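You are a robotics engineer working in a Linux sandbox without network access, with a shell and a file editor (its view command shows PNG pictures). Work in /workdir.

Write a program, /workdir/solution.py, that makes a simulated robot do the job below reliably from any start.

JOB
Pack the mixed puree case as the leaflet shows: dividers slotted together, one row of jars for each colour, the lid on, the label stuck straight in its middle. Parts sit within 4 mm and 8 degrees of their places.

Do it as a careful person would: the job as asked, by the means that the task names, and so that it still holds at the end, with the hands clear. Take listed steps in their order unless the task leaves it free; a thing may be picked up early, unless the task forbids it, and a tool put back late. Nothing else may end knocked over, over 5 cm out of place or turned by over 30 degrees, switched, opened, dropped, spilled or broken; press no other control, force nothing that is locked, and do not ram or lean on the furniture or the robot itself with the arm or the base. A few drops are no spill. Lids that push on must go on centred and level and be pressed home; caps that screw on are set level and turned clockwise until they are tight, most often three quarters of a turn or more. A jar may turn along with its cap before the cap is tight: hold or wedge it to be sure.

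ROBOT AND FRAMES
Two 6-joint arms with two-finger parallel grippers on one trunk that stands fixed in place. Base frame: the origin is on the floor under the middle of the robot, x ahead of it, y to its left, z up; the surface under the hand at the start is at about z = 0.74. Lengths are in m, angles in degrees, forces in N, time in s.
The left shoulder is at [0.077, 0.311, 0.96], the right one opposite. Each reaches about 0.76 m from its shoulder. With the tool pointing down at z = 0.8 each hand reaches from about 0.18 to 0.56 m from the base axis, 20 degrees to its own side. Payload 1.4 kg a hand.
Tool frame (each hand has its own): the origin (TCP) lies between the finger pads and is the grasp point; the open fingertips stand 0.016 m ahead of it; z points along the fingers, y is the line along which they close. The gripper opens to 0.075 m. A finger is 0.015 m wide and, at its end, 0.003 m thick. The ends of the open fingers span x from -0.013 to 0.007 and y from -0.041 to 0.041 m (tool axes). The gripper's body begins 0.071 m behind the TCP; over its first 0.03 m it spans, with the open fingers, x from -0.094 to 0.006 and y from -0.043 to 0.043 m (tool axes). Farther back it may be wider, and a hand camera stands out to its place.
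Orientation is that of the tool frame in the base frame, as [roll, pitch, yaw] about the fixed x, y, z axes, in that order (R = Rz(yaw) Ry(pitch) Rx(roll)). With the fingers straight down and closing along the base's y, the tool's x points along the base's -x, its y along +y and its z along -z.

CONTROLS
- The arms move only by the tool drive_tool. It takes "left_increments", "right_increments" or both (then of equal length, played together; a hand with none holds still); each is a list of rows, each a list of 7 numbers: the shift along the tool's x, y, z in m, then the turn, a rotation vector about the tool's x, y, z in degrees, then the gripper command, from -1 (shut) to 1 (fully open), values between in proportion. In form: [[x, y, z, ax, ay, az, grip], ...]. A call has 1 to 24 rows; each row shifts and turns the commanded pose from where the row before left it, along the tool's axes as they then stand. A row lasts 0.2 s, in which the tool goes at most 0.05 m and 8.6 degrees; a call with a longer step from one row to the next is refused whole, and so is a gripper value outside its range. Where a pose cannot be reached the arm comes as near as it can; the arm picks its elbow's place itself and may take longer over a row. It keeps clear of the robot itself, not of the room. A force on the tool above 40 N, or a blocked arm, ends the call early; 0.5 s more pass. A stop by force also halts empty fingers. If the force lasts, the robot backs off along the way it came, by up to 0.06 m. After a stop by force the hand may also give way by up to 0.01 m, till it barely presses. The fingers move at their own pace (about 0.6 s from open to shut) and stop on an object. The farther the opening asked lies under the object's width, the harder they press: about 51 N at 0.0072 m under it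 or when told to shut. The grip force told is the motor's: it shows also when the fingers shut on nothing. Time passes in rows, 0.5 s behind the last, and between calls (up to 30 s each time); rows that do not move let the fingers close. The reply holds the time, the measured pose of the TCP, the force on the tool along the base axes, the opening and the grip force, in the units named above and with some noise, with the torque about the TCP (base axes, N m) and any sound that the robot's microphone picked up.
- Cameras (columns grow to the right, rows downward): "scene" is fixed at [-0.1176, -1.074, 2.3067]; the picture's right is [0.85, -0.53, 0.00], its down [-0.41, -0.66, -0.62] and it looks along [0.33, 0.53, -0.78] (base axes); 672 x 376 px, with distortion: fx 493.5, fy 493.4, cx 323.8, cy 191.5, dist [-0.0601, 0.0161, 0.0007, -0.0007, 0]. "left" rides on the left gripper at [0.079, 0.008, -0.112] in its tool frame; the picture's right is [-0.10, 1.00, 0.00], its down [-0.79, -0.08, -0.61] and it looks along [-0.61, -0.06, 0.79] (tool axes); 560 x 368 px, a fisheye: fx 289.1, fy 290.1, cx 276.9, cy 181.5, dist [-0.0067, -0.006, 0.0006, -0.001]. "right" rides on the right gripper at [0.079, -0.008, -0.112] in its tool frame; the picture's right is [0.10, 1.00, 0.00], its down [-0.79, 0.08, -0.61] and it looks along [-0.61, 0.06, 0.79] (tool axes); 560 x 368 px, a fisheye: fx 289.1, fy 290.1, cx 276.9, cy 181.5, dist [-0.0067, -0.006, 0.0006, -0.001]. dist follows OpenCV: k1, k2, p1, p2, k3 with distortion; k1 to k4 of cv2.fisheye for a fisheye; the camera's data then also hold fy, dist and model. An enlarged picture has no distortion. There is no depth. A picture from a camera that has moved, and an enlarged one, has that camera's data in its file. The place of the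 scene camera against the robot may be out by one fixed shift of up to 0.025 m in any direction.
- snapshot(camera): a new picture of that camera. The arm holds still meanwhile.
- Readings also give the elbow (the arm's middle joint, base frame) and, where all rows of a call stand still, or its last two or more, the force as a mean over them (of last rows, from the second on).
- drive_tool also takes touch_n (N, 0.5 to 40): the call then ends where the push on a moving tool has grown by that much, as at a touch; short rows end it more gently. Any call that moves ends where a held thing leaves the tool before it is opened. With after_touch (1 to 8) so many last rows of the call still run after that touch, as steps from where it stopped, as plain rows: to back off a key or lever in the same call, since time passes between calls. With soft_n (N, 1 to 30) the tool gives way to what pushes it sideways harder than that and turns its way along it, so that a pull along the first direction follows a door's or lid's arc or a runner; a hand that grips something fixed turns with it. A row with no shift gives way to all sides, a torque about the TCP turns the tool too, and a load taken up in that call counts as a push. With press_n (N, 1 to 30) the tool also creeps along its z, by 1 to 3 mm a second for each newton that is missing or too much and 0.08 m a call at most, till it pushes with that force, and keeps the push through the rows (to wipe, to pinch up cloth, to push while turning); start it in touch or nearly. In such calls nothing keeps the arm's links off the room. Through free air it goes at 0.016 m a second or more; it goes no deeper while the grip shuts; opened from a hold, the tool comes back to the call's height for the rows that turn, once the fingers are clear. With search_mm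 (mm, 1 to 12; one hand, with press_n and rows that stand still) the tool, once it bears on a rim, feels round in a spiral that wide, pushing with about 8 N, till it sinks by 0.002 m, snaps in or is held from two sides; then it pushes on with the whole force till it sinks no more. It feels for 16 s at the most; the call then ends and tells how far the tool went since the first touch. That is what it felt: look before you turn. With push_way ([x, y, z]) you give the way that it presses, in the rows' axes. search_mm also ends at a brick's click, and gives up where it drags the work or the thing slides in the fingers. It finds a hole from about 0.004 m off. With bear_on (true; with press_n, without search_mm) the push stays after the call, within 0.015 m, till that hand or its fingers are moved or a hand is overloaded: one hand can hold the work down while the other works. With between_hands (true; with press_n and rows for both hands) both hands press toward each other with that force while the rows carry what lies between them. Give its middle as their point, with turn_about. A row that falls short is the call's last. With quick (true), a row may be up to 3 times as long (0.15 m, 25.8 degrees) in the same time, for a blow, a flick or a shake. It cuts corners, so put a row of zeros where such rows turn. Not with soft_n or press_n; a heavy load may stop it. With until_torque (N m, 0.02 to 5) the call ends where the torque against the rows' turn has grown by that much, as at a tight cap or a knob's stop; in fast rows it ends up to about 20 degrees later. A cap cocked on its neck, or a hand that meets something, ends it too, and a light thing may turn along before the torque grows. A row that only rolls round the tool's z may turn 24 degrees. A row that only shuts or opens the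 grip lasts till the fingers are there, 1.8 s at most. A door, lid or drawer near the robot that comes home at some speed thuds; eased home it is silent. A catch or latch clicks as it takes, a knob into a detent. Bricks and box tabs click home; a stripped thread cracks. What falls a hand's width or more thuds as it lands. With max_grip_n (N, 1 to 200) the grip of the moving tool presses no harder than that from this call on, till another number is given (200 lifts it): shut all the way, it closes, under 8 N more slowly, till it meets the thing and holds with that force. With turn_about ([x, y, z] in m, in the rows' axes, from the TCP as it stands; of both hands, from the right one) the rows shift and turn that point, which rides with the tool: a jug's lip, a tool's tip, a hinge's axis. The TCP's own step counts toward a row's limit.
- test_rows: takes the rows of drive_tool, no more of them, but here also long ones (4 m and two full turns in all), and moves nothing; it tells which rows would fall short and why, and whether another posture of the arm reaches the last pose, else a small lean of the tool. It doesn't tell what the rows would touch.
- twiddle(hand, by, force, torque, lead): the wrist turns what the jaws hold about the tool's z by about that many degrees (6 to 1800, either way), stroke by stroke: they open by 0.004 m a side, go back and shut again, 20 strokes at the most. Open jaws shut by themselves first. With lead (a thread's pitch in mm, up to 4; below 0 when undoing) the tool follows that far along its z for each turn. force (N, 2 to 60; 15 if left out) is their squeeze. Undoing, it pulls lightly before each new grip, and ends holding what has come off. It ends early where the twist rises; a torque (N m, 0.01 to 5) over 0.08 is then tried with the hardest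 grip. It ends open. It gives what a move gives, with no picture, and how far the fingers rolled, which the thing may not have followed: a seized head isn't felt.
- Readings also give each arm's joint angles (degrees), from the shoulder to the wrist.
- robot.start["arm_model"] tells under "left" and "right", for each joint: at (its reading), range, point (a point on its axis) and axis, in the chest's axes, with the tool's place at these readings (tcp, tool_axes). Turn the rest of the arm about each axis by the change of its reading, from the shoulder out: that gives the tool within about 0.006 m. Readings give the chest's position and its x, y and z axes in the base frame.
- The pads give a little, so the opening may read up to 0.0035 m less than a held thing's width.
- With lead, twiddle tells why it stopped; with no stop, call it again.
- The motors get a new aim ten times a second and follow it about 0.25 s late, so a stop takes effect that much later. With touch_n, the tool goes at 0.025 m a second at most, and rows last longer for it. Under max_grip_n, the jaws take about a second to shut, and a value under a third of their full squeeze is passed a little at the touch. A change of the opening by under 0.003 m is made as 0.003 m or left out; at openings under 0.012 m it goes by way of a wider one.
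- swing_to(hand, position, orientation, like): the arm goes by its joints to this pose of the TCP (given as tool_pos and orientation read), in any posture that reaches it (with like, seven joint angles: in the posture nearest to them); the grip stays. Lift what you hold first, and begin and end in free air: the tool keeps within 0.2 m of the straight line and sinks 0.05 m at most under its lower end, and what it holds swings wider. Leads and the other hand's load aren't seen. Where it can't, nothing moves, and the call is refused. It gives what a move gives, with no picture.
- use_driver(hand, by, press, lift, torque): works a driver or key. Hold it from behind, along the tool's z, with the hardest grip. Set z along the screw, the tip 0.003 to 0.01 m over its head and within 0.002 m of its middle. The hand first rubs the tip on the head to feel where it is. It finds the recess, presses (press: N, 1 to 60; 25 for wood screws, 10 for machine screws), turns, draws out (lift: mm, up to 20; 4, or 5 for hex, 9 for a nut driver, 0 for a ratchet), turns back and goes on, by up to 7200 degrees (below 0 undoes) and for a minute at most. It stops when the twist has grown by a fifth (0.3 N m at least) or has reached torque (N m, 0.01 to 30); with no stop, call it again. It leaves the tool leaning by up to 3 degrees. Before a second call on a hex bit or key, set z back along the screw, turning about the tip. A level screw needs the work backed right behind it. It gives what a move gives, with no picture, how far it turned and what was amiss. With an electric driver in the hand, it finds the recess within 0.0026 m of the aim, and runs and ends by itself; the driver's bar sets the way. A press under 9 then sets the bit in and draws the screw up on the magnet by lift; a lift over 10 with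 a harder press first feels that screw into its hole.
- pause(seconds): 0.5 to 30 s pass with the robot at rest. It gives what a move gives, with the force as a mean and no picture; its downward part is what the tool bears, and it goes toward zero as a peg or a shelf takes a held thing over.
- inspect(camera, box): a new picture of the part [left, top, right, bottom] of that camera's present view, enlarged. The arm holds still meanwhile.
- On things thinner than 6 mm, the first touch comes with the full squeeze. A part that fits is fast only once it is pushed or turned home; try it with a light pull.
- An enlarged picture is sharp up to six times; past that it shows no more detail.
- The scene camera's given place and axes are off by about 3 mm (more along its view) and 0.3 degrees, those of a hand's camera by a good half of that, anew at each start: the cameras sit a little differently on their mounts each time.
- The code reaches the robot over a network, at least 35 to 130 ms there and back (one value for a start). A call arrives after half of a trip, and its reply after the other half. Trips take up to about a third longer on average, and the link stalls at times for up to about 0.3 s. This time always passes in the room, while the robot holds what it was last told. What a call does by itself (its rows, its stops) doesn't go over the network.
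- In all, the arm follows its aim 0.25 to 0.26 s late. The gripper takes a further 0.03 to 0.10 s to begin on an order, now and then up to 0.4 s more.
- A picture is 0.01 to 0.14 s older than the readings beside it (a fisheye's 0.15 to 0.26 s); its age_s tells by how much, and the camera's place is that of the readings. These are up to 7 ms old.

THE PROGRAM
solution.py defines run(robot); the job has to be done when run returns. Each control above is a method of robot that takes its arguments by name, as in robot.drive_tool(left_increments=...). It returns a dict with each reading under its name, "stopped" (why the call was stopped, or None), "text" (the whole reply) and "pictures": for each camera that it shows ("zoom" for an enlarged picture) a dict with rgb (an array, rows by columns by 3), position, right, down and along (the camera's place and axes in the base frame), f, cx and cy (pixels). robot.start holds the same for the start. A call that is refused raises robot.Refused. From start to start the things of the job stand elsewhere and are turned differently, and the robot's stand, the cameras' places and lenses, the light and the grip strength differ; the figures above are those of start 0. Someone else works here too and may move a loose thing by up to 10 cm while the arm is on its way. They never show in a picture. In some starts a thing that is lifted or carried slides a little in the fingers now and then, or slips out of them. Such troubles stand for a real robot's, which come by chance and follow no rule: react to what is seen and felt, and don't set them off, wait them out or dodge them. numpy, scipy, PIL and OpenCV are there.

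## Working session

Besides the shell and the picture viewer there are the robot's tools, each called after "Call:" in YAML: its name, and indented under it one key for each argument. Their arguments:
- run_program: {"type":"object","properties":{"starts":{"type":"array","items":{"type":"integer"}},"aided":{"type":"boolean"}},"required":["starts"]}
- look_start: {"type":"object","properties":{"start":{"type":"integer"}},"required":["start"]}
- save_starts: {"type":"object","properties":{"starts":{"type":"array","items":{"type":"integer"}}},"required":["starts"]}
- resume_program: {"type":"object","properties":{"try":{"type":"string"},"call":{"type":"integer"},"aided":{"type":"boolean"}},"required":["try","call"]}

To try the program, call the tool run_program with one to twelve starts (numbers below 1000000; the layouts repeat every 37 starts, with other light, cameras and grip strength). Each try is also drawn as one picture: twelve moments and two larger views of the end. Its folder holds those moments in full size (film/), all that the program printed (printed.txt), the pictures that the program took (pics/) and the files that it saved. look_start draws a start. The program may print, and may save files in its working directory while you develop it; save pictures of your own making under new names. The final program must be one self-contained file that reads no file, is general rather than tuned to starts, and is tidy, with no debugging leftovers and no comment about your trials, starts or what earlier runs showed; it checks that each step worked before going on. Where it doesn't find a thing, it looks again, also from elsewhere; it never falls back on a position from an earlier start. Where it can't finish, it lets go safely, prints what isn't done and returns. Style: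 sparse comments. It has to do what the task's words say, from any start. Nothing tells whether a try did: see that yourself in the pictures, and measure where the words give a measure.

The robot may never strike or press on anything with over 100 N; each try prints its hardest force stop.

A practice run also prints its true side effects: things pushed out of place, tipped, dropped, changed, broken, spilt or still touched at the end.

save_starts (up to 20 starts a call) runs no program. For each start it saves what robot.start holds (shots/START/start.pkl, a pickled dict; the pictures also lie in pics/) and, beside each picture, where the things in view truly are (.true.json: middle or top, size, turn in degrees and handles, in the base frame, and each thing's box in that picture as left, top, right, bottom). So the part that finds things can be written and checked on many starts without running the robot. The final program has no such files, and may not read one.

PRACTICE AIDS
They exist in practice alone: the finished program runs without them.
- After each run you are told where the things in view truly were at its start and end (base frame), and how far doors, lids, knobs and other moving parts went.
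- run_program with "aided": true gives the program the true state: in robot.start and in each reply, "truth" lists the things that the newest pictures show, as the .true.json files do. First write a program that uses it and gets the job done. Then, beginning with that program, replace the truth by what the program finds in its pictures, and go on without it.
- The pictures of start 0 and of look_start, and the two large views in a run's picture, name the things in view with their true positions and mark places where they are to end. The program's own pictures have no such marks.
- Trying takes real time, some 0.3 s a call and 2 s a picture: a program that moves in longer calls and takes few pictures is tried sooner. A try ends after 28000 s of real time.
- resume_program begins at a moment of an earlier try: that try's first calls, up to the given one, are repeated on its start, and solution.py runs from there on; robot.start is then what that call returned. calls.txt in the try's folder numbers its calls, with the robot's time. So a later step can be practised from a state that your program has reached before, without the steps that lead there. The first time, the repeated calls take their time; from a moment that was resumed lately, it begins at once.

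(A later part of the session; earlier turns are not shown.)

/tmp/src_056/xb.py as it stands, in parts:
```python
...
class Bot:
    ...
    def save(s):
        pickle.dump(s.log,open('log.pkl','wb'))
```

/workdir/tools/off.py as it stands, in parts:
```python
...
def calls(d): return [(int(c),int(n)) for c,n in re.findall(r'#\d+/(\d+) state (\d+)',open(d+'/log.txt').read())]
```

Call:
run_program:
  starts: [201,203,204,206,207,208,209,210,211,212,213,231]

```text
start 201: the program ran to its end; ended at 1882 s after 1210 calls; force stops 0; side effects: none; picture: runs/093_start201/film.png
truly, at the start (base frame, m): puree case middle [0.499, -0.128, 0.777], turned -86.0 degrees; long divider strip middle [0.339, -0.388, 0.772], turned -92.0 degrees; long divider strip middle [0.369, -0.389, 0.772], turned -92.0 degrees; short divider strip middle [0.399, -0.39, 0.773], turned -92.0 degrees; short divider strip middle [0.429, -0.391, 0.773], turned -92.0 degrees; short divider strip middle [0.459, -0.392, 0.773], turned -92.0 degrees; puree jar middle [0.552, 0.279, 0.774], turned -173.0 degrees; puree jar middle [0.65, 0.036, 0.774], turned 43.0 degrees; puree jar middle [0.35, 0.153, 0.774], turned 67.0 degrees; puree jar middle [0.35, -0.061, 0.774], turned 29.0 degrees; puree jar middle [0.452, 0.412, 0.774], turned -61.0 degrees; puree jar middle [0.556, 0.149, 0.774], turned 161.0 degrees; puree jar middle [0.391, 0.254, 0.774], turned 145.0 degrees; puree jar middle [0.659, -0.096, 0.774], turned 154.0 degrees; puree jar middle [0.58, 0.418, 0.774], turned 10.0 degrees; puree jar middle [0.432, 0.1, 0.774], turned -78.0 degrees
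truly, at the end (base frame, m): puree case middle [0.501, -0.129, 0.777], turned -94.0 degrees; case lid middle [0.502, -0.131, 0.804], turned -94.0 degrees; case label middle [0.502, -0.133, 0.818], turned -93.0 degrees; strip holder middle [0.4, -0.39, 0.752], turned -92.0 degrees; nozzle cap middle [0.382, 0.615, 0.749], turned -95.0 degrees; nozzle cap middle [0.452, 0.575, 0.749], turned -55.0 degrees; nozzle cap middle [0.382, 0.7, 0.749], turned -115.0 degrees; nozzle cap middle [0.452, 0.66, 0.749], turned -75.0 degrees; lid rest middle [0.628, -0.46, 0.767], turned -70.0 degrees

start 203: the program ran to its end; ended at 1696 s after 1081 calls; force stops 0; side effects: none; picture: runs/093_start203/film.png
truly, at the start (base frame, m): puree case middle [0.446, -0.048, 0.777], turned 176.0 degrees; long divider strip middle [0.342, -0.352, 0.772], turned -91.0 degrees; long divider strip middle [0.372, -0.353, 0.772], turned -91.0 degrees; short divider strip middle [0.402, -0.353, 0.773], turned -91.0 degrees; short divider strip middle [0.432, -0.354, 0.773], turned -91.0 degrees; short divider strip middle [0.462, -0.355, 0.773], turned -91.0 degrees; puree jar middle [0.405, 0.458, 0.774], turned 167.0 degrees; puree jar middle [0.573, 0.237, 0.774], turned 67.0 degrees; puree jar middle [0.633, 0.121, 0.774], turned -12.0 degrees; puree jar middle [0.634, -0.108, 0.774], turned -100.0 degrees; puree jar middle [0.361, 0.369, 0.774], turned -123.0 degrees; puree jar middle [0.49, 0.212, 0.774], turned -168.0 degrees; puree jar middle [0.529, 0.367, 0.774], turned -13.0 degrees; puree jar middle [0.369, 0.109, 0.774], turned 51.0 degrees; puree jar middle [0.665, 0.434, 0.774], turned 13.0 degrees; puree jar middle [0.377, 0.205, 0.774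], turned -125.0 degrees
truly, at the end (base frame, m): puree case middle [0.449, -0.051, 0.777], turned 176.0 degrees; case lid middle [0.451, -0.049, 0.804], turned -4.0 degrees; case label middle [0.451, -0.05, 0.818], turned 176.0 degrees; strip holder middle [0.403, -0.353, 0.752], turned -91.0 degrees; nozzle cap middle [0.382, 0.665, 0.749], turned -95.0 degrees; nozzle cap middle [0.452, 0.625, 0.749], turned -55.0 degrees; nozzle cap middle [0.452, 0.71, 0.749], turned -75.0 degrees; nozzle cap middle [0.382, 0.75, 0.749], turned -115.0 degrees; lid rest middle [0.613, -0.387, 0.767], turned -81.0 degrees

start 204: the program ran to its end; ended at 1777 s after 1083 calls; force stops 0; side effects: none; picture: runs/093_start204/film.png
truly, at the start (base frame, m): puree case middle [0.505, -0.121, 0.777], turned 177.0 degrees; long divider strip middle [0.287, -0.369, 0.772], turned -95.0 degrees; long divider strip middle [0.317, -0.372, 0.772], turned -95.0 degrees; short divider strip middle [0.346, -0.375, 0.773], turned -95.0 degrees; short divider strip middle [0.376, -0.377, 0.773], turned -95.0 degrees; short divider strip middle [0.406, -0.38, 0.773], turned -95.0 degrees; puree jar middle [0.412, 0.294, 0.774], turned -167.0 degrees; puree jar middle [0.502, 0.328, 0.774], turned 103.0 degrees; puree jar middle [0.313, -0.135, 0.774], turned -41.0 degrees; puree jar middle [0.312, -0.012, 0.774], turned 101.0 degrees; puree jar middle [0.322, 0.301, 0.774], turned -143.0 degrees; puree jar middle [0.392, 0.496, 0.774], turned 44.0 degrees; puree jar middle [0.615, 0.398, 0.774], turned 95.0 degrees; puree jar middle [0.31, 0.137, 0.774], turned 5.0 degrees; puree jar middle [0.394, 0.399, 0.774], turned 150.0 degrees; puree jar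 middle [0.511, 0.156, 0.774], turned -169.0 degrees
truly, at the end (base frame, m): puree case middle [0.479, -0.024, 0.777], turned 176.0 degrees; case lid middle [0.481, -0.023, 0.804], turned -4.0 degrees; case label middle [0.481, -0.022, 0.818], turned 177.0 degrees; strip holder middle [0.349, -0.375, 0.752], turned -95.0 degrees; nozzle cap middle [0.402, 0.625, 0.749], turned -55.0 degrees; nozzle cap middle [0.332, 0.665, 0.749], turned -95.0 degrees; lid rest middle [0.574, -0.402, 0.767], turned -105.0 degrees; nozzle cap middle [0.402, 0.71, 0.749], turned -75.0 degrees; nozzle cap middle [0.332, 0.75, 0.749], turned -115.0 degrees

start 206: the program ran to its end; ended at 1664 s after 1068 calls; force stops 0; side effects: none; picture: runs/093_start206/film.png
truly, at the start (base frame, m): puree case middle [0.438, -0.078, 0.777], turned 98.0 degrees; long divider strip middle [0.33, -0.365, 0.772], turned -90.0 degrees; long divider strip middle [0.36, -0.365, 0.772], turned -90.0 degrees; short divider strip middle [0.39, -0.366, 0.773], turned -90.0 degrees; short divider strip middle [0.42, -0.366, 0.773], turned -90.0 degrees; short divider strip middle [0.45, -0.366, 0.773], turned -90.0 degrees; puree jar middle [0.637, 0.17, 0.774], turned -120.0 degrees; puree jar middle [0.661, 0.048, 0.774], turned -110.0 degrees; puree jar middle [0.511, 0.408, 0.774], turned 74.0 degrees; puree jar middle [0.468, 0.146, 0.774], turned -141.0 degrees; puree jar middle [0.336, 0.386, 0.774], turned -178.0 degrees; puree jar middle [0.552, 0.137, 0.774], turned -166.0 degrees; puree jar middle [0.536, 0.263, 0.774], turned 80.0 degrees; puree jar middle [0.371, 0.119, 0.774], turned 58.0 degrees; puree jar middle [0.339, 0.255, 0.774], turned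 -68.0 degrees; puree jar middle [0.38, 0.464, 0.774], turned 39.0 degrees
truly, at the end (base frame, m): puree case middle [0.442, -0.082, 0.777], turned 98.0 degrees; case lid middle [0.44, -0.082, 0.804], turned -82.0 degrees; case label middle [0.44, -0.082, 0.818], turned -81.0 degrees; strip holder middle [0.392, -0.366, 0.752], turned -91.0 degrees; nozzle cap middle [0.382, 0.665, 0.749], turned -95.0 degrees; nozzle cap middle [0.452, 0.625, 0.749], turned -55.0 degrees; nozzle cap middle [0.452, 0.71, 0.749], turned -75.0 degrees; lid rest middle [0.646, -0.403, 0.767], turned -112.0 degrees

start 207: the program ran to its end; ended at 1691 s after 1089 calls; force stops 0; side effects: none; picture: runs/093_start207/film.png
truly, at the start (base frame, m): puree case middle [0.447, -0.12, 0.777], turned -90.0 degrees; long divider strip middle [0.299, -0.397, 0.772], turned -89.0 degrees; long divider strip middle [0.329, -0.396, 0.772], turned -89.0 degrees; short divider strip middle [0.359, -0.395, 0.773], turned -89.0 degrees; short divider strip middle [0.389, -0.395, 0.773], turned -89.0 degrees; short divider strip middle [0.419, -0.394, 0.773], turned -89.0 degrees; puree jar middle [0.369, 0.323, 0.774], turned 16.0 degrees; puree jar middle [0.375, 0.113, 0.774], turned 15.0 degrees; puree jar middle [0.494, 0.246, 0.774], turned -176.0 degrees; puree jar middle [0.307, 0.031, 0.774], turned 156.0 degrees; puree jar middle [0.284, 0.314, 0.774], turned 44.0 degrees; puree jar middle [0.593, 0.058, 0.774], turned -72.0 degrees; puree jar middle [0.383, 0.235, 0.774], turned 135.0 degrees; puree jar middle [0.583, -0.121, 0.774], turned 99.0 degrees; puree jar middle [0.578, 0.408, 0.774], turned -176.0 degrees; puree jar middle [0.288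, 0.184, 0.774], turned -24.0 degrees
truly, at the end (base frame, m): puree case middle [0.573, -0.151, 0.777], turned -106.0 degrees; case lid middle [0.574, -0.15, 0.804], turned -106.0 degrees; case label middle [0.575, -0.151, 0.818], turned -105.0 degrees; strip holder middle [0.359, -0.395, 0.752], turned -89.0 degrees; nozzle cap middle [0.402, 0.575, 0.749], turned -55.0 degrees; nozzle cap middle [0.402, 0.66, 0.749], turned -75.0 degrees; lid rest middle [0.56, -0.467, 0.767], turned -81.0 degrees

start 208: the program ran to its end; ended at 1741 s after 1099 calls; force stops 0; side effects: none; picture: runs/093_start208/film.png
truly, at the start (base frame, m): puree case middle [0.453, -0.083, 0.777], turned -90.0 degrees; long divider strip middle [0.297, -0.407, 0.772], turned -88.0 degrees; long divider strip middle [0.327, -0.406, 0.772], turned -88.0 degrees; short divider strip middle [0.357, -0.406, 0.773], turned -88.0 degrees; short divider strip middle [0.387, -0.405, 0.773], turned -88.0 degrees; short divider strip middle [0.417, -0.404, 0.773], turned -88.0 degrees; puree jar middle [0.328, 0.495, 0.774], turned -160.0 degrees; puree jar middle [0.407, 0.212, 0.774], turned -109.0 degrees; puree jar middle [0.41, 0.112, 0.774], turned -111.0 degrees; puree jar middle [0.591, 0.035, 0.774], turned 3.0 degrees; puree jar middle [0.33, 0.403, 0.774], turned 48.0 degrees; puree jar middle [0.504, 0.458, 0.774], turned -91.0 degrees; puree jar middle [0.427, 0.311, 0.774], turned -95.0 degrees; puree jar middle [0.315, 0.12, 0.774], turned 59.0 degrees; puree jar middle [0.544, 0.108, 0.774], turned -103.0 degrees; puree jar middle [0.322, 0.241, 0.774], turned -38.0 degrees
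truly, at the end (base frame, m): puree case middle [0.458, -0.081, 0.777], turned -90.0 degrees; case lid middle [0.46, -0.082, 0.804], turned -90.0 degrees; case label middle [0.461, -0.082, 0.818], turned -89.0 degrees; strip holder middle [0.357, -0.405, 0.752], turned -89.0 degrees; nozzle cap middle [0.402, 0.625, 0.749], turned -55.0 degrees; nozzle cap middle [0.332, 0.665, 0.749], turned -95.0 degrees; label feeder middle [0.555, 0.348, 0.777], turned -93.0 degrees; nozzle cap middle [0.402, 0.71, 0.749], turned -75.0 degrees; lid rest middle [0.58, -0.393, 0.767], turned -78.0 degrees

start 209: the program ran to its end; ended at 1601 s after 1062 calls; force stops 0; side effects: none; picture: runs/093_start209/film.png
truly, at the start (base frame, m): puree case middle [0.34, -0.186, 0.777], turned -94.0 degrees; long divider strip middle [0.277, -0.454, 0.772], turned -95.0 degrees; long divider strip middle [0.307, -0.456, 0.772], turned -95.0 degrees; short divider strip middle [0.337, -0.459, 0.773], turned -95.0 degrees; short divider strip middle [0.367, -0.461, 0.773], turned -95.0 degrees; short divider strip middle [0.397, -0.464, 0.773], turned -95.0 degrees; puree jar middle [0.454, 0.363, 0.774], turned -80.0 degrees; puree jar middle [0.57, -0.035, 0.774], turned 25.0 degrees; puree jar middle [0.403, 0.251, 0.774], turned -156.0 degrees; puree jar middle [0.352, 0.009, 0.774], turned -121.0 degrees; puree jar middle [0.244, 0.244, 0.774], turned -107.0 degrees; puree jar middle [0.457, 0.163, 0.774], turned -17.0 degrees; puree jar middle [0.55, 0.07, 0.774], turned 166.0 degrees; puree jar middle [0.264, 0.079, 0.774], turned -28.0 degrees; puree jar middle [0.25, 0.37, 0.774], turned -113.0 degrees; puree jar middle [0.347, 0.103, 0.774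], turned 96.0 degrees
truly, at the end (base frame, m): puree case middle [0.389, -0.182, 0.777], turned -71.0 degrees; case lid middle [0.391, -0.182, 0.804], turned -71.0 degrees; case label middle [0.391, -0.182, 0.818], turned -70.0 degrees; strip holder middle [0.339, -0.459, 0.752], turned -95.0 degrees; nozzle cap middle [0.352, 0.525, 0.749], turned -55.0 degrees; nozzle cap middle [0.282, 0.565, 0.749], turned -95.0 degrees; nozzle cap middle [0.352, 0.61, 0.749], turned -75.0 degrees; nozzle cap middle [0.282, 0.65, 0.749], turned -115.0 degrees; lid rest middle [0.553, -0.492, 0.767], turned -97.0 degrees

start 210: the program ran to its end; ended at 1836 s after 1137 calls; force stops 0; side effects: none; picture: runs/093_start210/film.png
truly, at the start (base frame, m): puree case middle [0.611, -0.109, 0.777], turned 6.0 degrees; long divider strip middle [0.385, -0.437, 0.772], turned -82.0 degrees; long divider strip middle [0.414, -0.433, 0.772], turned -82.0 degrees; short divider strip middle [0.444, -0.429, 0.773], turned -82.0 degrees; short divider strip middle [0.474, -0.425, 0.773], turned -82.0 degrees; short divider strip middle [0.503, -0.42, 0.773], turned -82.0 degrees; puree jar middle [0.403, 0.368, 0.774], turned -7.0 degrees; puree jar middle [0.486, 0.05, 0.774], turned -84.0 degrees; puree jar middle [0.478, 0.248, 0.774], turned -79.0 degrees; puree jar middle [0.629, 0.106, 0.774], turned 36.0 degrees; puree jar middle [0.484, 0.324, 0.774], turned 85.0 degrees; puree jar middle [0.403, -0.029, 0.774], turned -44.0 degrees; puree jar middle [0.739, 0.34, 0.774], turned 169.0 degrees; puree jar middle [0.489, -0.257, 0.774], turned -78.0 degrees; puree jar middle [0.576, 0.318, 0.774], turned 151.0 degrees; puree jar middle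 [0.57, 0.451, 0.774], turned 1.0 degrees
truly, at the end (base frame, m): puree case middle [0.488, -0.109, 0.777], turned 6.0 degrees; case lid middle [0.489, -0.108, 0.804], turned 6.0 degrees; case label middle [0.489, -0.109, 0.818], turned -173.0 degrees; strip holder middle [0.444, -0.429, 0.752], turned -82.0 degrees; nozzle cap middle [0.432, 0.615, 0.749], turned -95.0 degrees; nozzle cap middle [0.502, 0.575, 0.749], turned -55.0 degrees; nozzle cap middle [0.432, 0.7, 0.749], turned -115.0 degrees; nozzle cap middle [0.502, 0.66, 0.749], turned -75.0 degrees

start 211: the program ran to its end; ended at 1562 s after 1016 calls; force stops 0; side effects: none; picture: runs/093_start211/film.png
truly, at the start (base frame, m): puree case middle [0.447, -0.02, 0.777], turned -90.0 degrees; long divider strip middle [0.311, -0.321, 0.772], turned -86.0 degrees; long divider strip middle [0.341, -0.319, 0.772], turned -86.0 degrees; short divider strip middle [0.371, -0.317, 0.773], turned -86.0 degrees; short divider strip middle [0.401, -0.315, 0.773], turned -86.0 degrees; short divider strip middle [0.431, -0.313, 0.773], turned -86.0 degrees; puree jar middle [0.48, 0.409, 0.774], turned -167.0 degrees; puree jar middle [0.48, 0.28, 0.774], turned -20.0 degrees; puree jar middle [0.302, -0.067, 0.774], turned 129.0 degrees; puree jar middle [0.386, 0.441, 0.774], turned 159.0 degrees; puree jar middle [0.625, 0.479, 0.774], turned -34.0 degrees; puree jar middle [0.593, -0.031, 0.774], turned -159.0 degrees; puree jar middle [0.287, 0.08, 0.774], turned -82.0 degrees; puree jar middle [0.342, 0.219, 0.774], turned 77.0 degrees; puree jar middle [0.377, 0.316, 0.774], turned 150.0 degrees; puree jar middle [0.598, 0.231, 0.774], turned 13.0 degrees
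truly, at the end (base frame, m): puree case middle [0.451, -0.023, 0.777], turned -90.0 degrees; case lid middle [0.452, -0.022, 0.804], turned -90.0 degrees; case label middle [0.453, -0.022, 0.818], turned -89.0 degrees; strip holder middle [0.373, -0.317, 0.752], turned -85.0 degrees; nozzle cap middle [0.332, 0.715, 0.749], turned -95.0 degrees; lid rest middle [0.586, -0.336, 0.767], turned -97.0 degrees; nozzle cap middle [0.332, 0.8, 0.749], turned -115.0 degrees; label feeder middle [0.633, 0.34, 0.777], turned -90.0 degrees

start 212: the program ran to its end; ended at 1757 s after 1104 calls; force stops 0; side effects: none; picture: runs/093_start212/film.png
truly, at the start (base frame, m): puree case middle [0.453, -0.101, 0.777], turned -93.0 degrees; long divider strip middle [0.278, -0.322, 0.772], turned -93.0 degrees; long divider strip middle [0.308, -0.324, 0.772], turned -93.0 degrees; short divider strip middle [0.338, -0.326, 0.773], turned -93.0 degrees; short divider strip middle [0.368, -0.327, 0.773], turned -93.0 degrees; short divider strip middle [0.398, -0.329, 0.773], turned -93.0 degrees; puree jar middle [0.519, 0.451, 0.774], turned -60.0 degrees; puree jar middle [0.547, 0.189, 0.774], turned -168.0 degrees; puree jar middle [0.381, 0.18, 0.774], turned 24.0 degrees; puree jar middle [0.605, -0.116, 0.774], turned 26.0 degrees; puree jar middle [0.28, 0.166, 0.774], turned 168.0 degrees; puree jar middle [0.583, 0.101, 0.774], turned 114.0 degrees; puree jar middle [0.42, 0.459, 0.774], turned -46.0 degrees; puree jar middle [0.478, 0.11, 0.774], turned 73.0 degrees; puree jar middle [0.543, 0.305, 0.774], turned 172.0 degrees; puree jar middle [0.308, 0.267, 0.774], turned -40.0 degrees
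truly, at the end (base frame, m): puree case middle [0.453, -0.109, 0.777], turned -94.0 degrees; case lid middle [0.455, -0.108, 0.804], turned -94.0 degrees; case label middle [0.455, -0.107, 0.818], turned -94.0 degrees; strip holder middle [0.341, -0.326, 0.752], turned -93.0 degrees; nozzle cap middle [0.402, 0.625, 0.749], turned -55.0 degrees; nozzle cap middle [0.332, 0.665, 0.749], turned -95.0 degrees; nozzle cap middle [0.402, 0.71, 0.749], turned -75.0 degrees; nozzle cap middle [0.332, 0.75, 0.749], turned -115.0 degrees; lid rest middle [0.603, -0.377, 0.767], turned -91.0 degrees

start 213: the program ran to its end; ended at 1551 s after 1023 calls; force stops 0; side effects: none; picture: runs/093_start213/film.png
truly, at the start (base frame, m): puree case middle [0.407, -0.043, 0.777], turned -92.0 degrees; long divider strip middle [0.236, -0.331, 0.772], turned -89.0 degrees; long divider strip middle [0.266, -0.33, 0.772], turned -89.0 degrees; short divider strip middle [0.296, -0.33, 0.773], turned -89.0 degrees; short divider strip middle [0.326, -0.329, 0.773], turned -89.0 degrees; short divider strip middle [0.356, -0.328, 0.773], turned -89.0 degrees; puree jar middle [0.447, 0.441, 0.774], turned 19.0 degrees; puree jar middle [0.352, 0.432, 0.774], turned -169.0 degrees; puree jar middle [0.272, 0.226, 0.774], turned -10.0 degrees; puree jar middle [0.301, 0.151, 0.774], turned -5.0 degrees; puree jar middle [0.252, 0.48, 0.774], turned -68.0 degrees; puree jar middle [0.549, -0.017, 0.774], turned 103.0 degrees; puree jar middle [0.407, 0.323, 0.774], turned 154.0 degrees; puree jar middle [0.214, 0.09, 0.774], turned 142.0 degrees; puree jar middle [0.557, 0.134, 0.774], turned 128.0 degrees; puree jar middle [0.324, 0.355, 0.774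], turned 164.0 degrees
truly, at the end (base frame, m): puree case middle [0.404, -0.051, 0.777], turned -86.0 degrees; case lid middle [0.404, -0.052, 0.804], turned -86.0 degrees; case label middle [0.405, -0.051, 0.818], turned -86.0 degrees; strip holder middle [0.3, -0.33, 0.752], turned -89.0 degrees; nozzle cap middle [0.352, 0.675, 0.749], turned -55.0 degrees; lid rest middle [0.534, -0.342, 0.767], turned -98.0 degrees; label feeder middle [0.591, 0.371, 0.777], turned -102.0 degrees; nozzle cap middle [0.352, 0.76, 0.749], turned -75.0 degrees

start 231: the program ran to its end; ended at 1645 s after 1100 calls; force stops 0; side effects: none; picture: runs/093_start231/film.png
truly, at the start (base frame, m): puree case middle [0.45, -0.073, 0.777], turned 179.0 degrees; long divider strip middle [0.303, -0.356, 0.772], turned -80.0 degrees; long divider strip middle [0.333, -0.351, 0.772], turned -80.0 degrees; short divider strip middle [0.362, -0.346, 0.773], turned -80.0 degrees; short divider strip middle [0.392, -0.341, 0.773], turned -80.0 degrees; short divider strip middle [0.421, -0.336, 0.773], turned -80.0 degrees; puree jar middle [0.501, 0.506, 0.774], turned 138.0 degrees; puree jar middle [0.351, 0.226, 0.774], turned -131.0 degrees; puree jar middle [0.307, 0.425, 0.774], turned 132.0 degrees; puree jar middle [0.646, 0.151, 0.774], turned -72.0 degrees; puree jar middle [0.302, 0.337, 0.774], turned 170.0 degrees; puree jar middle [0.626, 0.039, 0.774], turned 112.0 degrees; puree jar middle [0.464, 0.163, 0.774], turned 114.0 degrees; puree jar middle [0.308, 0.096, 0.774], turned -180.0 degrees; puree jar middle [0.528, 0.415, 0.774], turned -174.0 degrees; puree jar middle [0.46, 0.078, 0.774], turned -76.0 degrees
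truly, at the end (base frame, m): puree case middle [0.483, -0.044, 0.777], turned 176.0 degrees; case lid middle [0.484, -0.043, 0.804], turned -4.0 degrees; case label middle [0.483, -0.044, 0.818], turned 177.0 degrees; strip holder middle [0.364, -0.345, 0.752], turned -81.0 degrees; lid rest middle [0.557, -0.309, 0.767], turned -92.0 degrees
```

```bash
cd /workdir; wc -c runs/093_*/printed.txt | head -12; for r in runs/093_*; do echo $r $(grep -c swing_to $r/calls.txt) $(grep swing_to $r/calls.txt | tail -n +3 | tr '\n' ';'); done; python - <<'E'
import glob,cv2,numpy as np,re
from PIL import Image, ImageDraw
W,H=420,276
S=Image.new('RGB',(W*4,H*3))
for i,r in enumerate(sorted(glob.glob('runs/093_*'))):
    P=sorted(glob.glob(r+'/pics/*_left.png'),key=lambda f:int(re.findall(r'(\d+)_left',f)[0]))
    best=[]
    for f in P[-22:]:
        im=cv2.imread(f); h=cv2.cvtColor(im,cv2.COLOR_BGR2HSV)
        pur=((h[...,0]>125)&(h[...,0]<155)&(h[...,1]>90)&(h[...,2]>60)).sum()
        gr=((h[...,0]>45)&(h[...,0]<72)&(h[...,1]>90)&(h[...,2]>60)).sum()
        lid=((h[...,0]>78)&(h[...,0]<95)&(h[...,1]>70)&(h[...,2]>60)).sum()
        best.append((f,pur,gr,lid))
    ok=[b for b in best if b[1]>900 and b[2]>900]
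    ok2=[b for b in ok[-4:] if b[3]<2500] or ok
    f=ok2[-1][0]
    im=Image.open(f).resize((W,H)); ImageDraw.Draw(im).text((5,5),f[9:],fill='yellow'); S.paste(im,(i%4*W,i//4*H))
S.save('/tmp/open.png')
E
```

```text
0 runs/093_start201/printed.txt
0 runs/093_start203/printed.txt
0 runs/093_start204/printed.txt
0 runs/093_start206/printed.txt
0 runs/093_start207/printed.txt
0 runs/093_start208/printed.txt
0 runs/093_start209/printed.txt
0 runs/093_start210/printed.txt
0 runs/093_start211/printed.txt
0 runs/093_start212/printed.txt
0 runs/093_start213/printed.txt
0 runs/093_start231/printed.txt
runs/093_start201 4 408 632.3 s swing_to;950 1381.5 s swing_to;
runs/093_start203 3 533 793.5 s swing_to;
runs/093_start204 2
runs/093_start206 2
runs/093_start207 2
runs/093_start208 2
runs/093_start209 2
runs/093_start210 2
runs/093_start211 2
runs/093_start212 3 815 1173.3 s swing_to;
runs/093_start213 2
runs/093_start231 2
```

View /tmp/open.png

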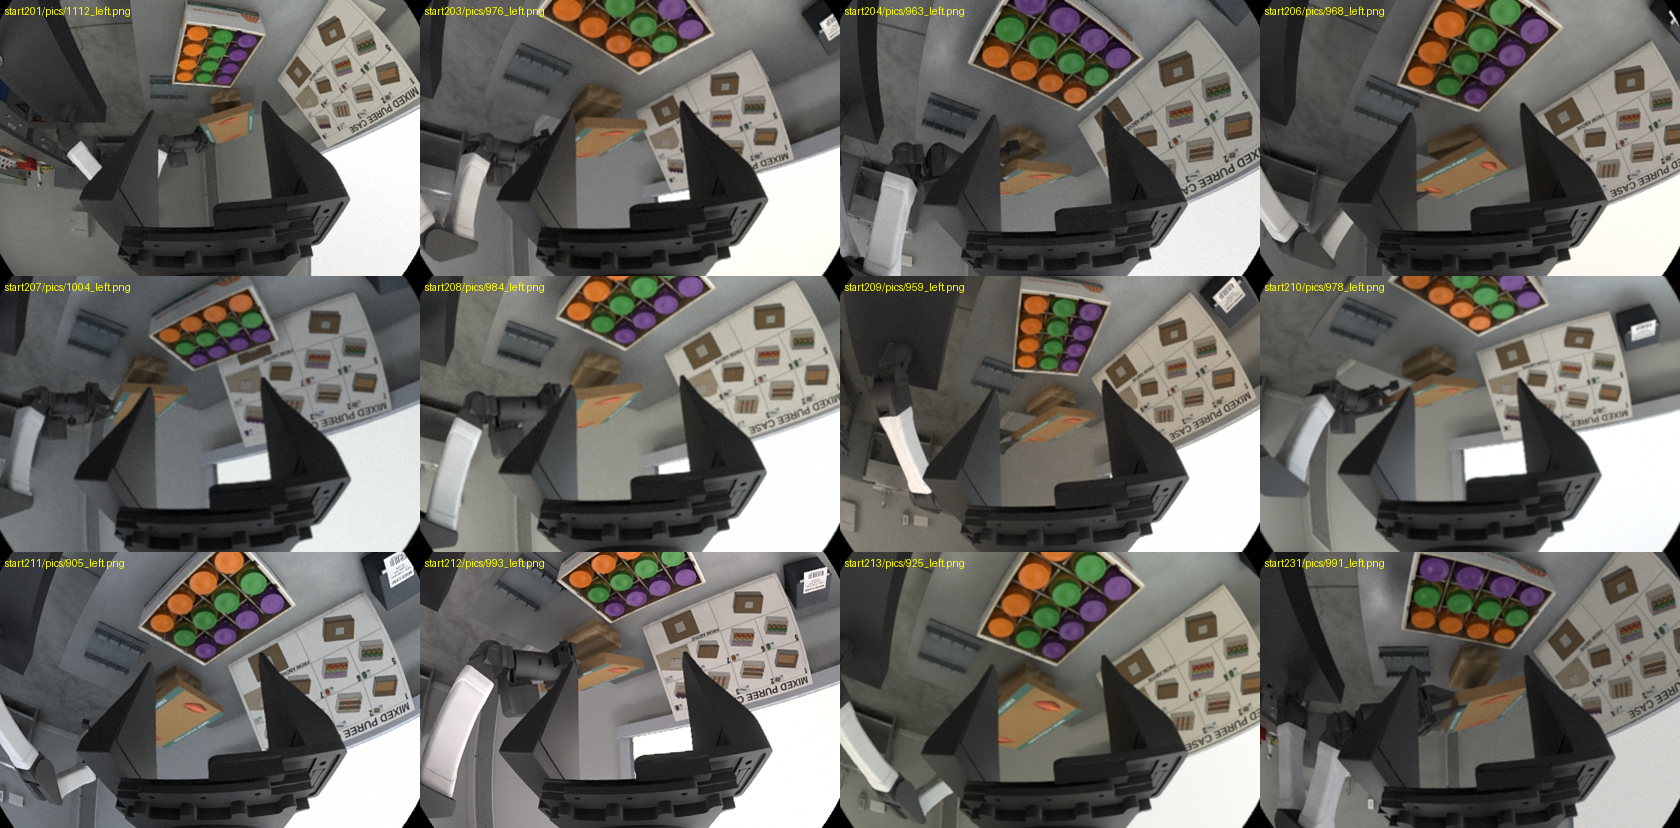

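View /workdir/runs/093_start201/film.png

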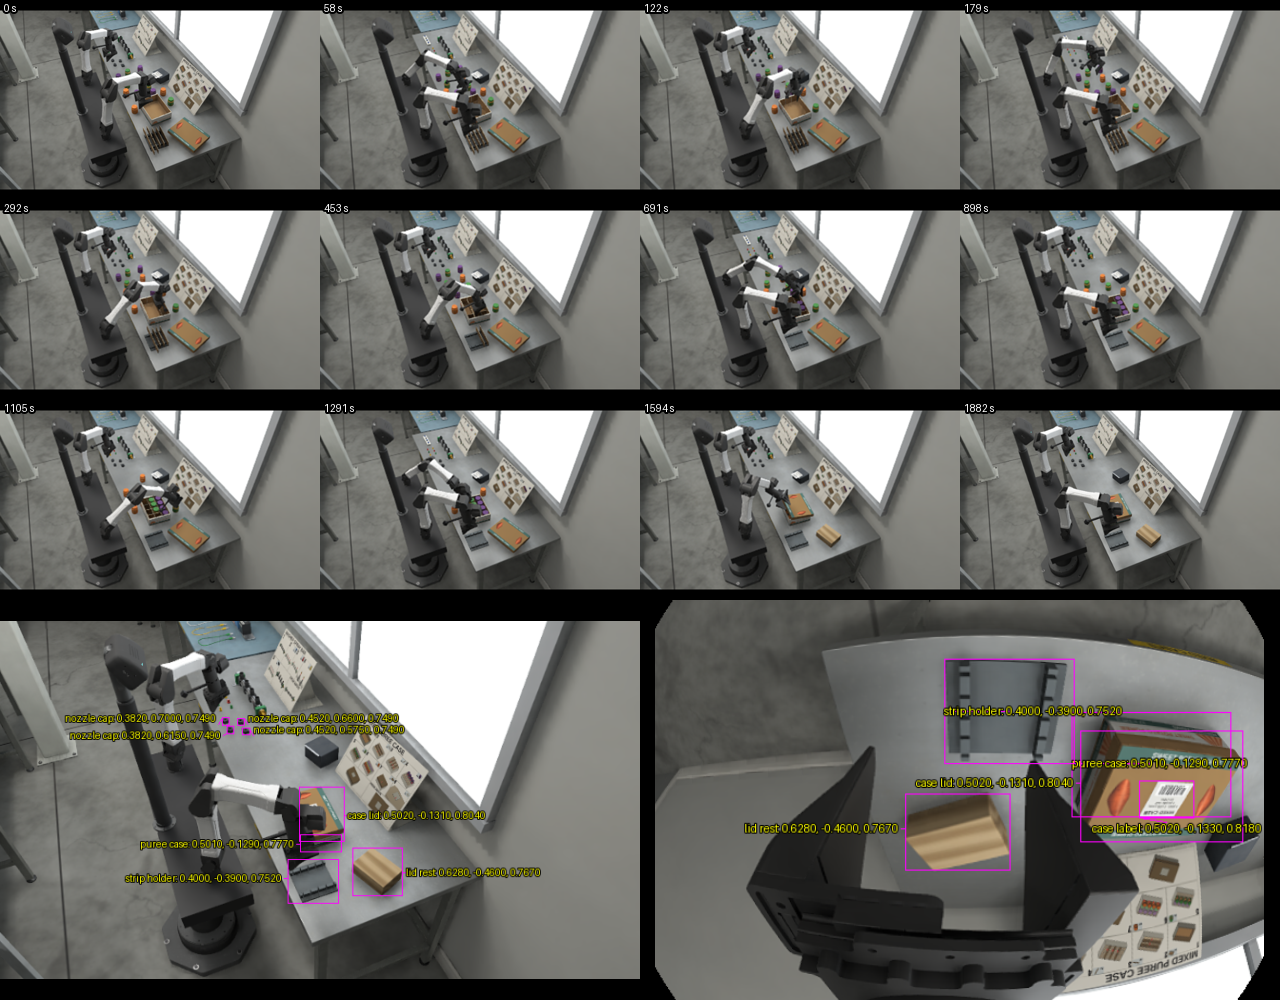

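```bash
cd /workdir; python - <<'E'
import glob,re
from PIL import Image, ImageDraw
W,H=280,184
ev=[(201,408),(201,950),(203,533),(212,815)]
S=Image.new('RGB',(W*6,H*4))
for i,(s,c) in enumerate(ev):
    r=f'runs/093_start{s}'
    C=[l.split() for l in open(r+'/calls.txt')]
    snaps=[int(x[0]) for x in C if x[3]=='snapshot']
    P=sorted([f for f in glob.glob(r+'/pics/*.png') if not f.split('/')[-1].startswith('000')],key=lambda f:int(re.findall(r'(\d+)_[a-z]+.png',f)[0]))
    k=sum(n<c for n in snaps)
    print(s,c,len(snaps),len(P),[(x[0],x[1],x[3][:2]) for x in C[c-9:c+1]])
    for j,f in enumerate(P[k-3:k+3]):
        im=Image.open(f).resize((W,H)); ImageDraw.Draw(im).text((3,3),f'{s} call {snaps[k-3+j]} '+f.split('_')[-1][:-4],fill='yellow'); S.paste(im,(j*W,i*H))
S.save('/tmp/ev.png')
E
cmp solution.py final_093.py && echo final; grep -n "#" solution.py | head; grep -n -E "open\(|pickle|truth|LOG" solution.py | head
```

```text
201 408 211 211 [('400', '622.9', 'dr'), ('401', '623.9', 'dr'), ('402', '624.8', 'dr'), ('403', '625.8', 'dr'), ('404', '626.7', 'dr'), ('405', '627.7', 'dr'), ('406', '629.4', 'dr'), ('407', '631.5', 'dr'), ('408', '632.3', 'sw'), ('409', '635.1', 'dr')]
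201 950 211 211 [('942', '1371.3', 'sn'), ('943', '1373.3', 'dr'), ('944', '1373.3', 'sn'), ('945', '1374.3', 'dr'), ('946', '1375.9', 'dr'), ('947', '1375.9', 'sn'), ('948', '1378.6', 'dr'), ('949', '1380.7', 'dr'), ('950', '1381.5', 'sw'), ('951', '1386.7', 'dr')]
203 533 174 174 [('525', '782.7', 'sn'), ('526', '784.8', 'dr'), ('527', '785.0', 'sn'), ('528', '786.1', 'dr'), ('529', '787.7', 'dr'), ('530', '787.9', 'sn'), ('531', '790.3', 'dr'), ('532', '792.6', 'dr'), ('533', '793.5', 'sw'), ('534', '797.0', 'dr')]
212 815 177 177 [('807', '1162.7', 'sn'), ('808', '1164.8', 'dr'), ('809', '1164.9', 'sn'), ('810', '1166.0', 'dr'), ('811', '1167.6', 'dr'), ('812', '1167.8', 'sn'), ('813', '1170.2', 'dr'), ('814', '1172.5', 'dr'), ('815', '1173.3', 'sw'), ('816', '1177.5', 'dr')]
final
```

View /tmp/ev.png

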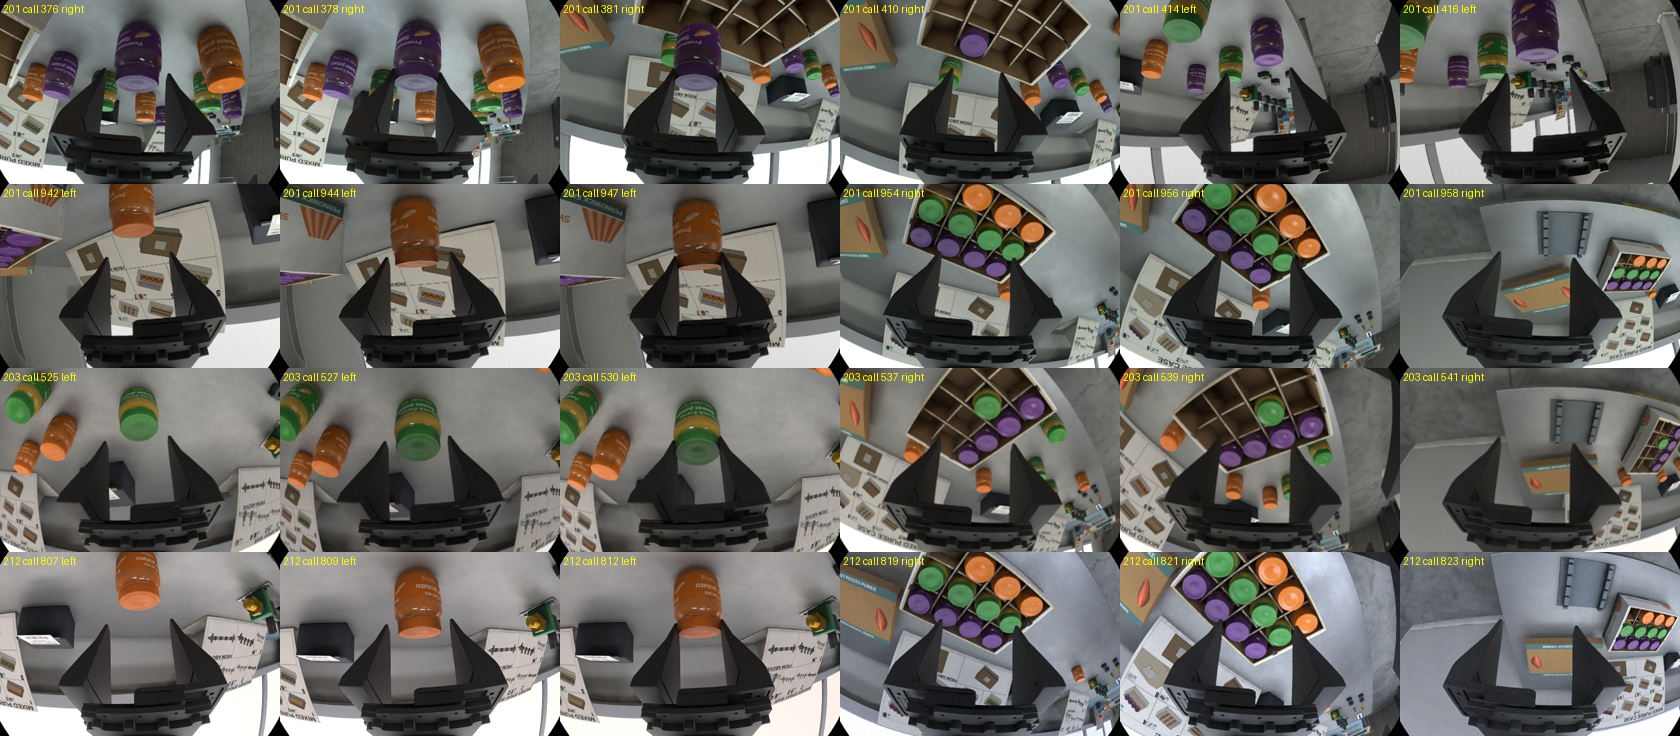

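View /workdir/runs/093_start207/film.png

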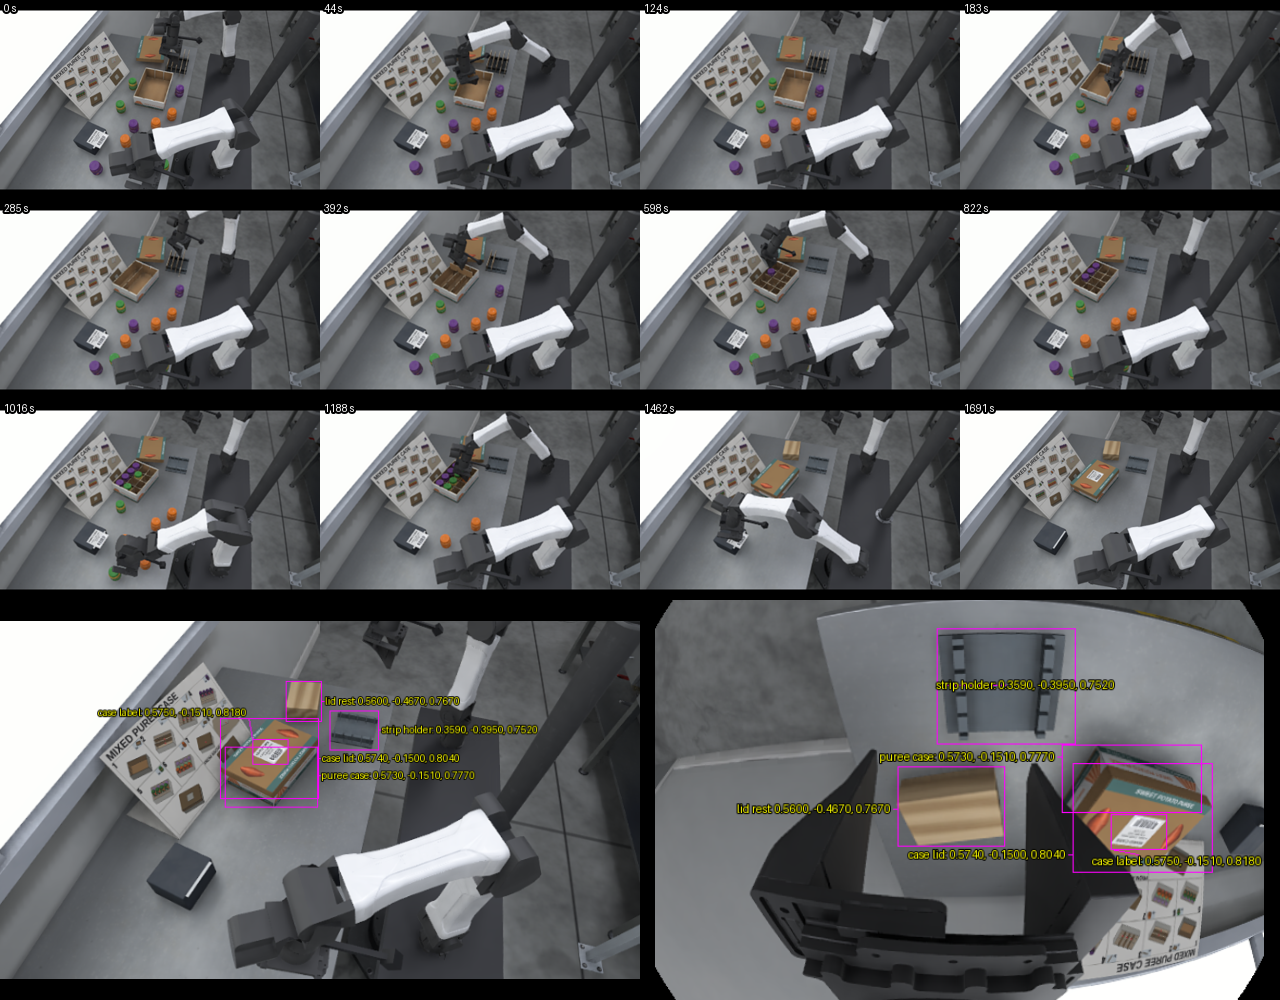

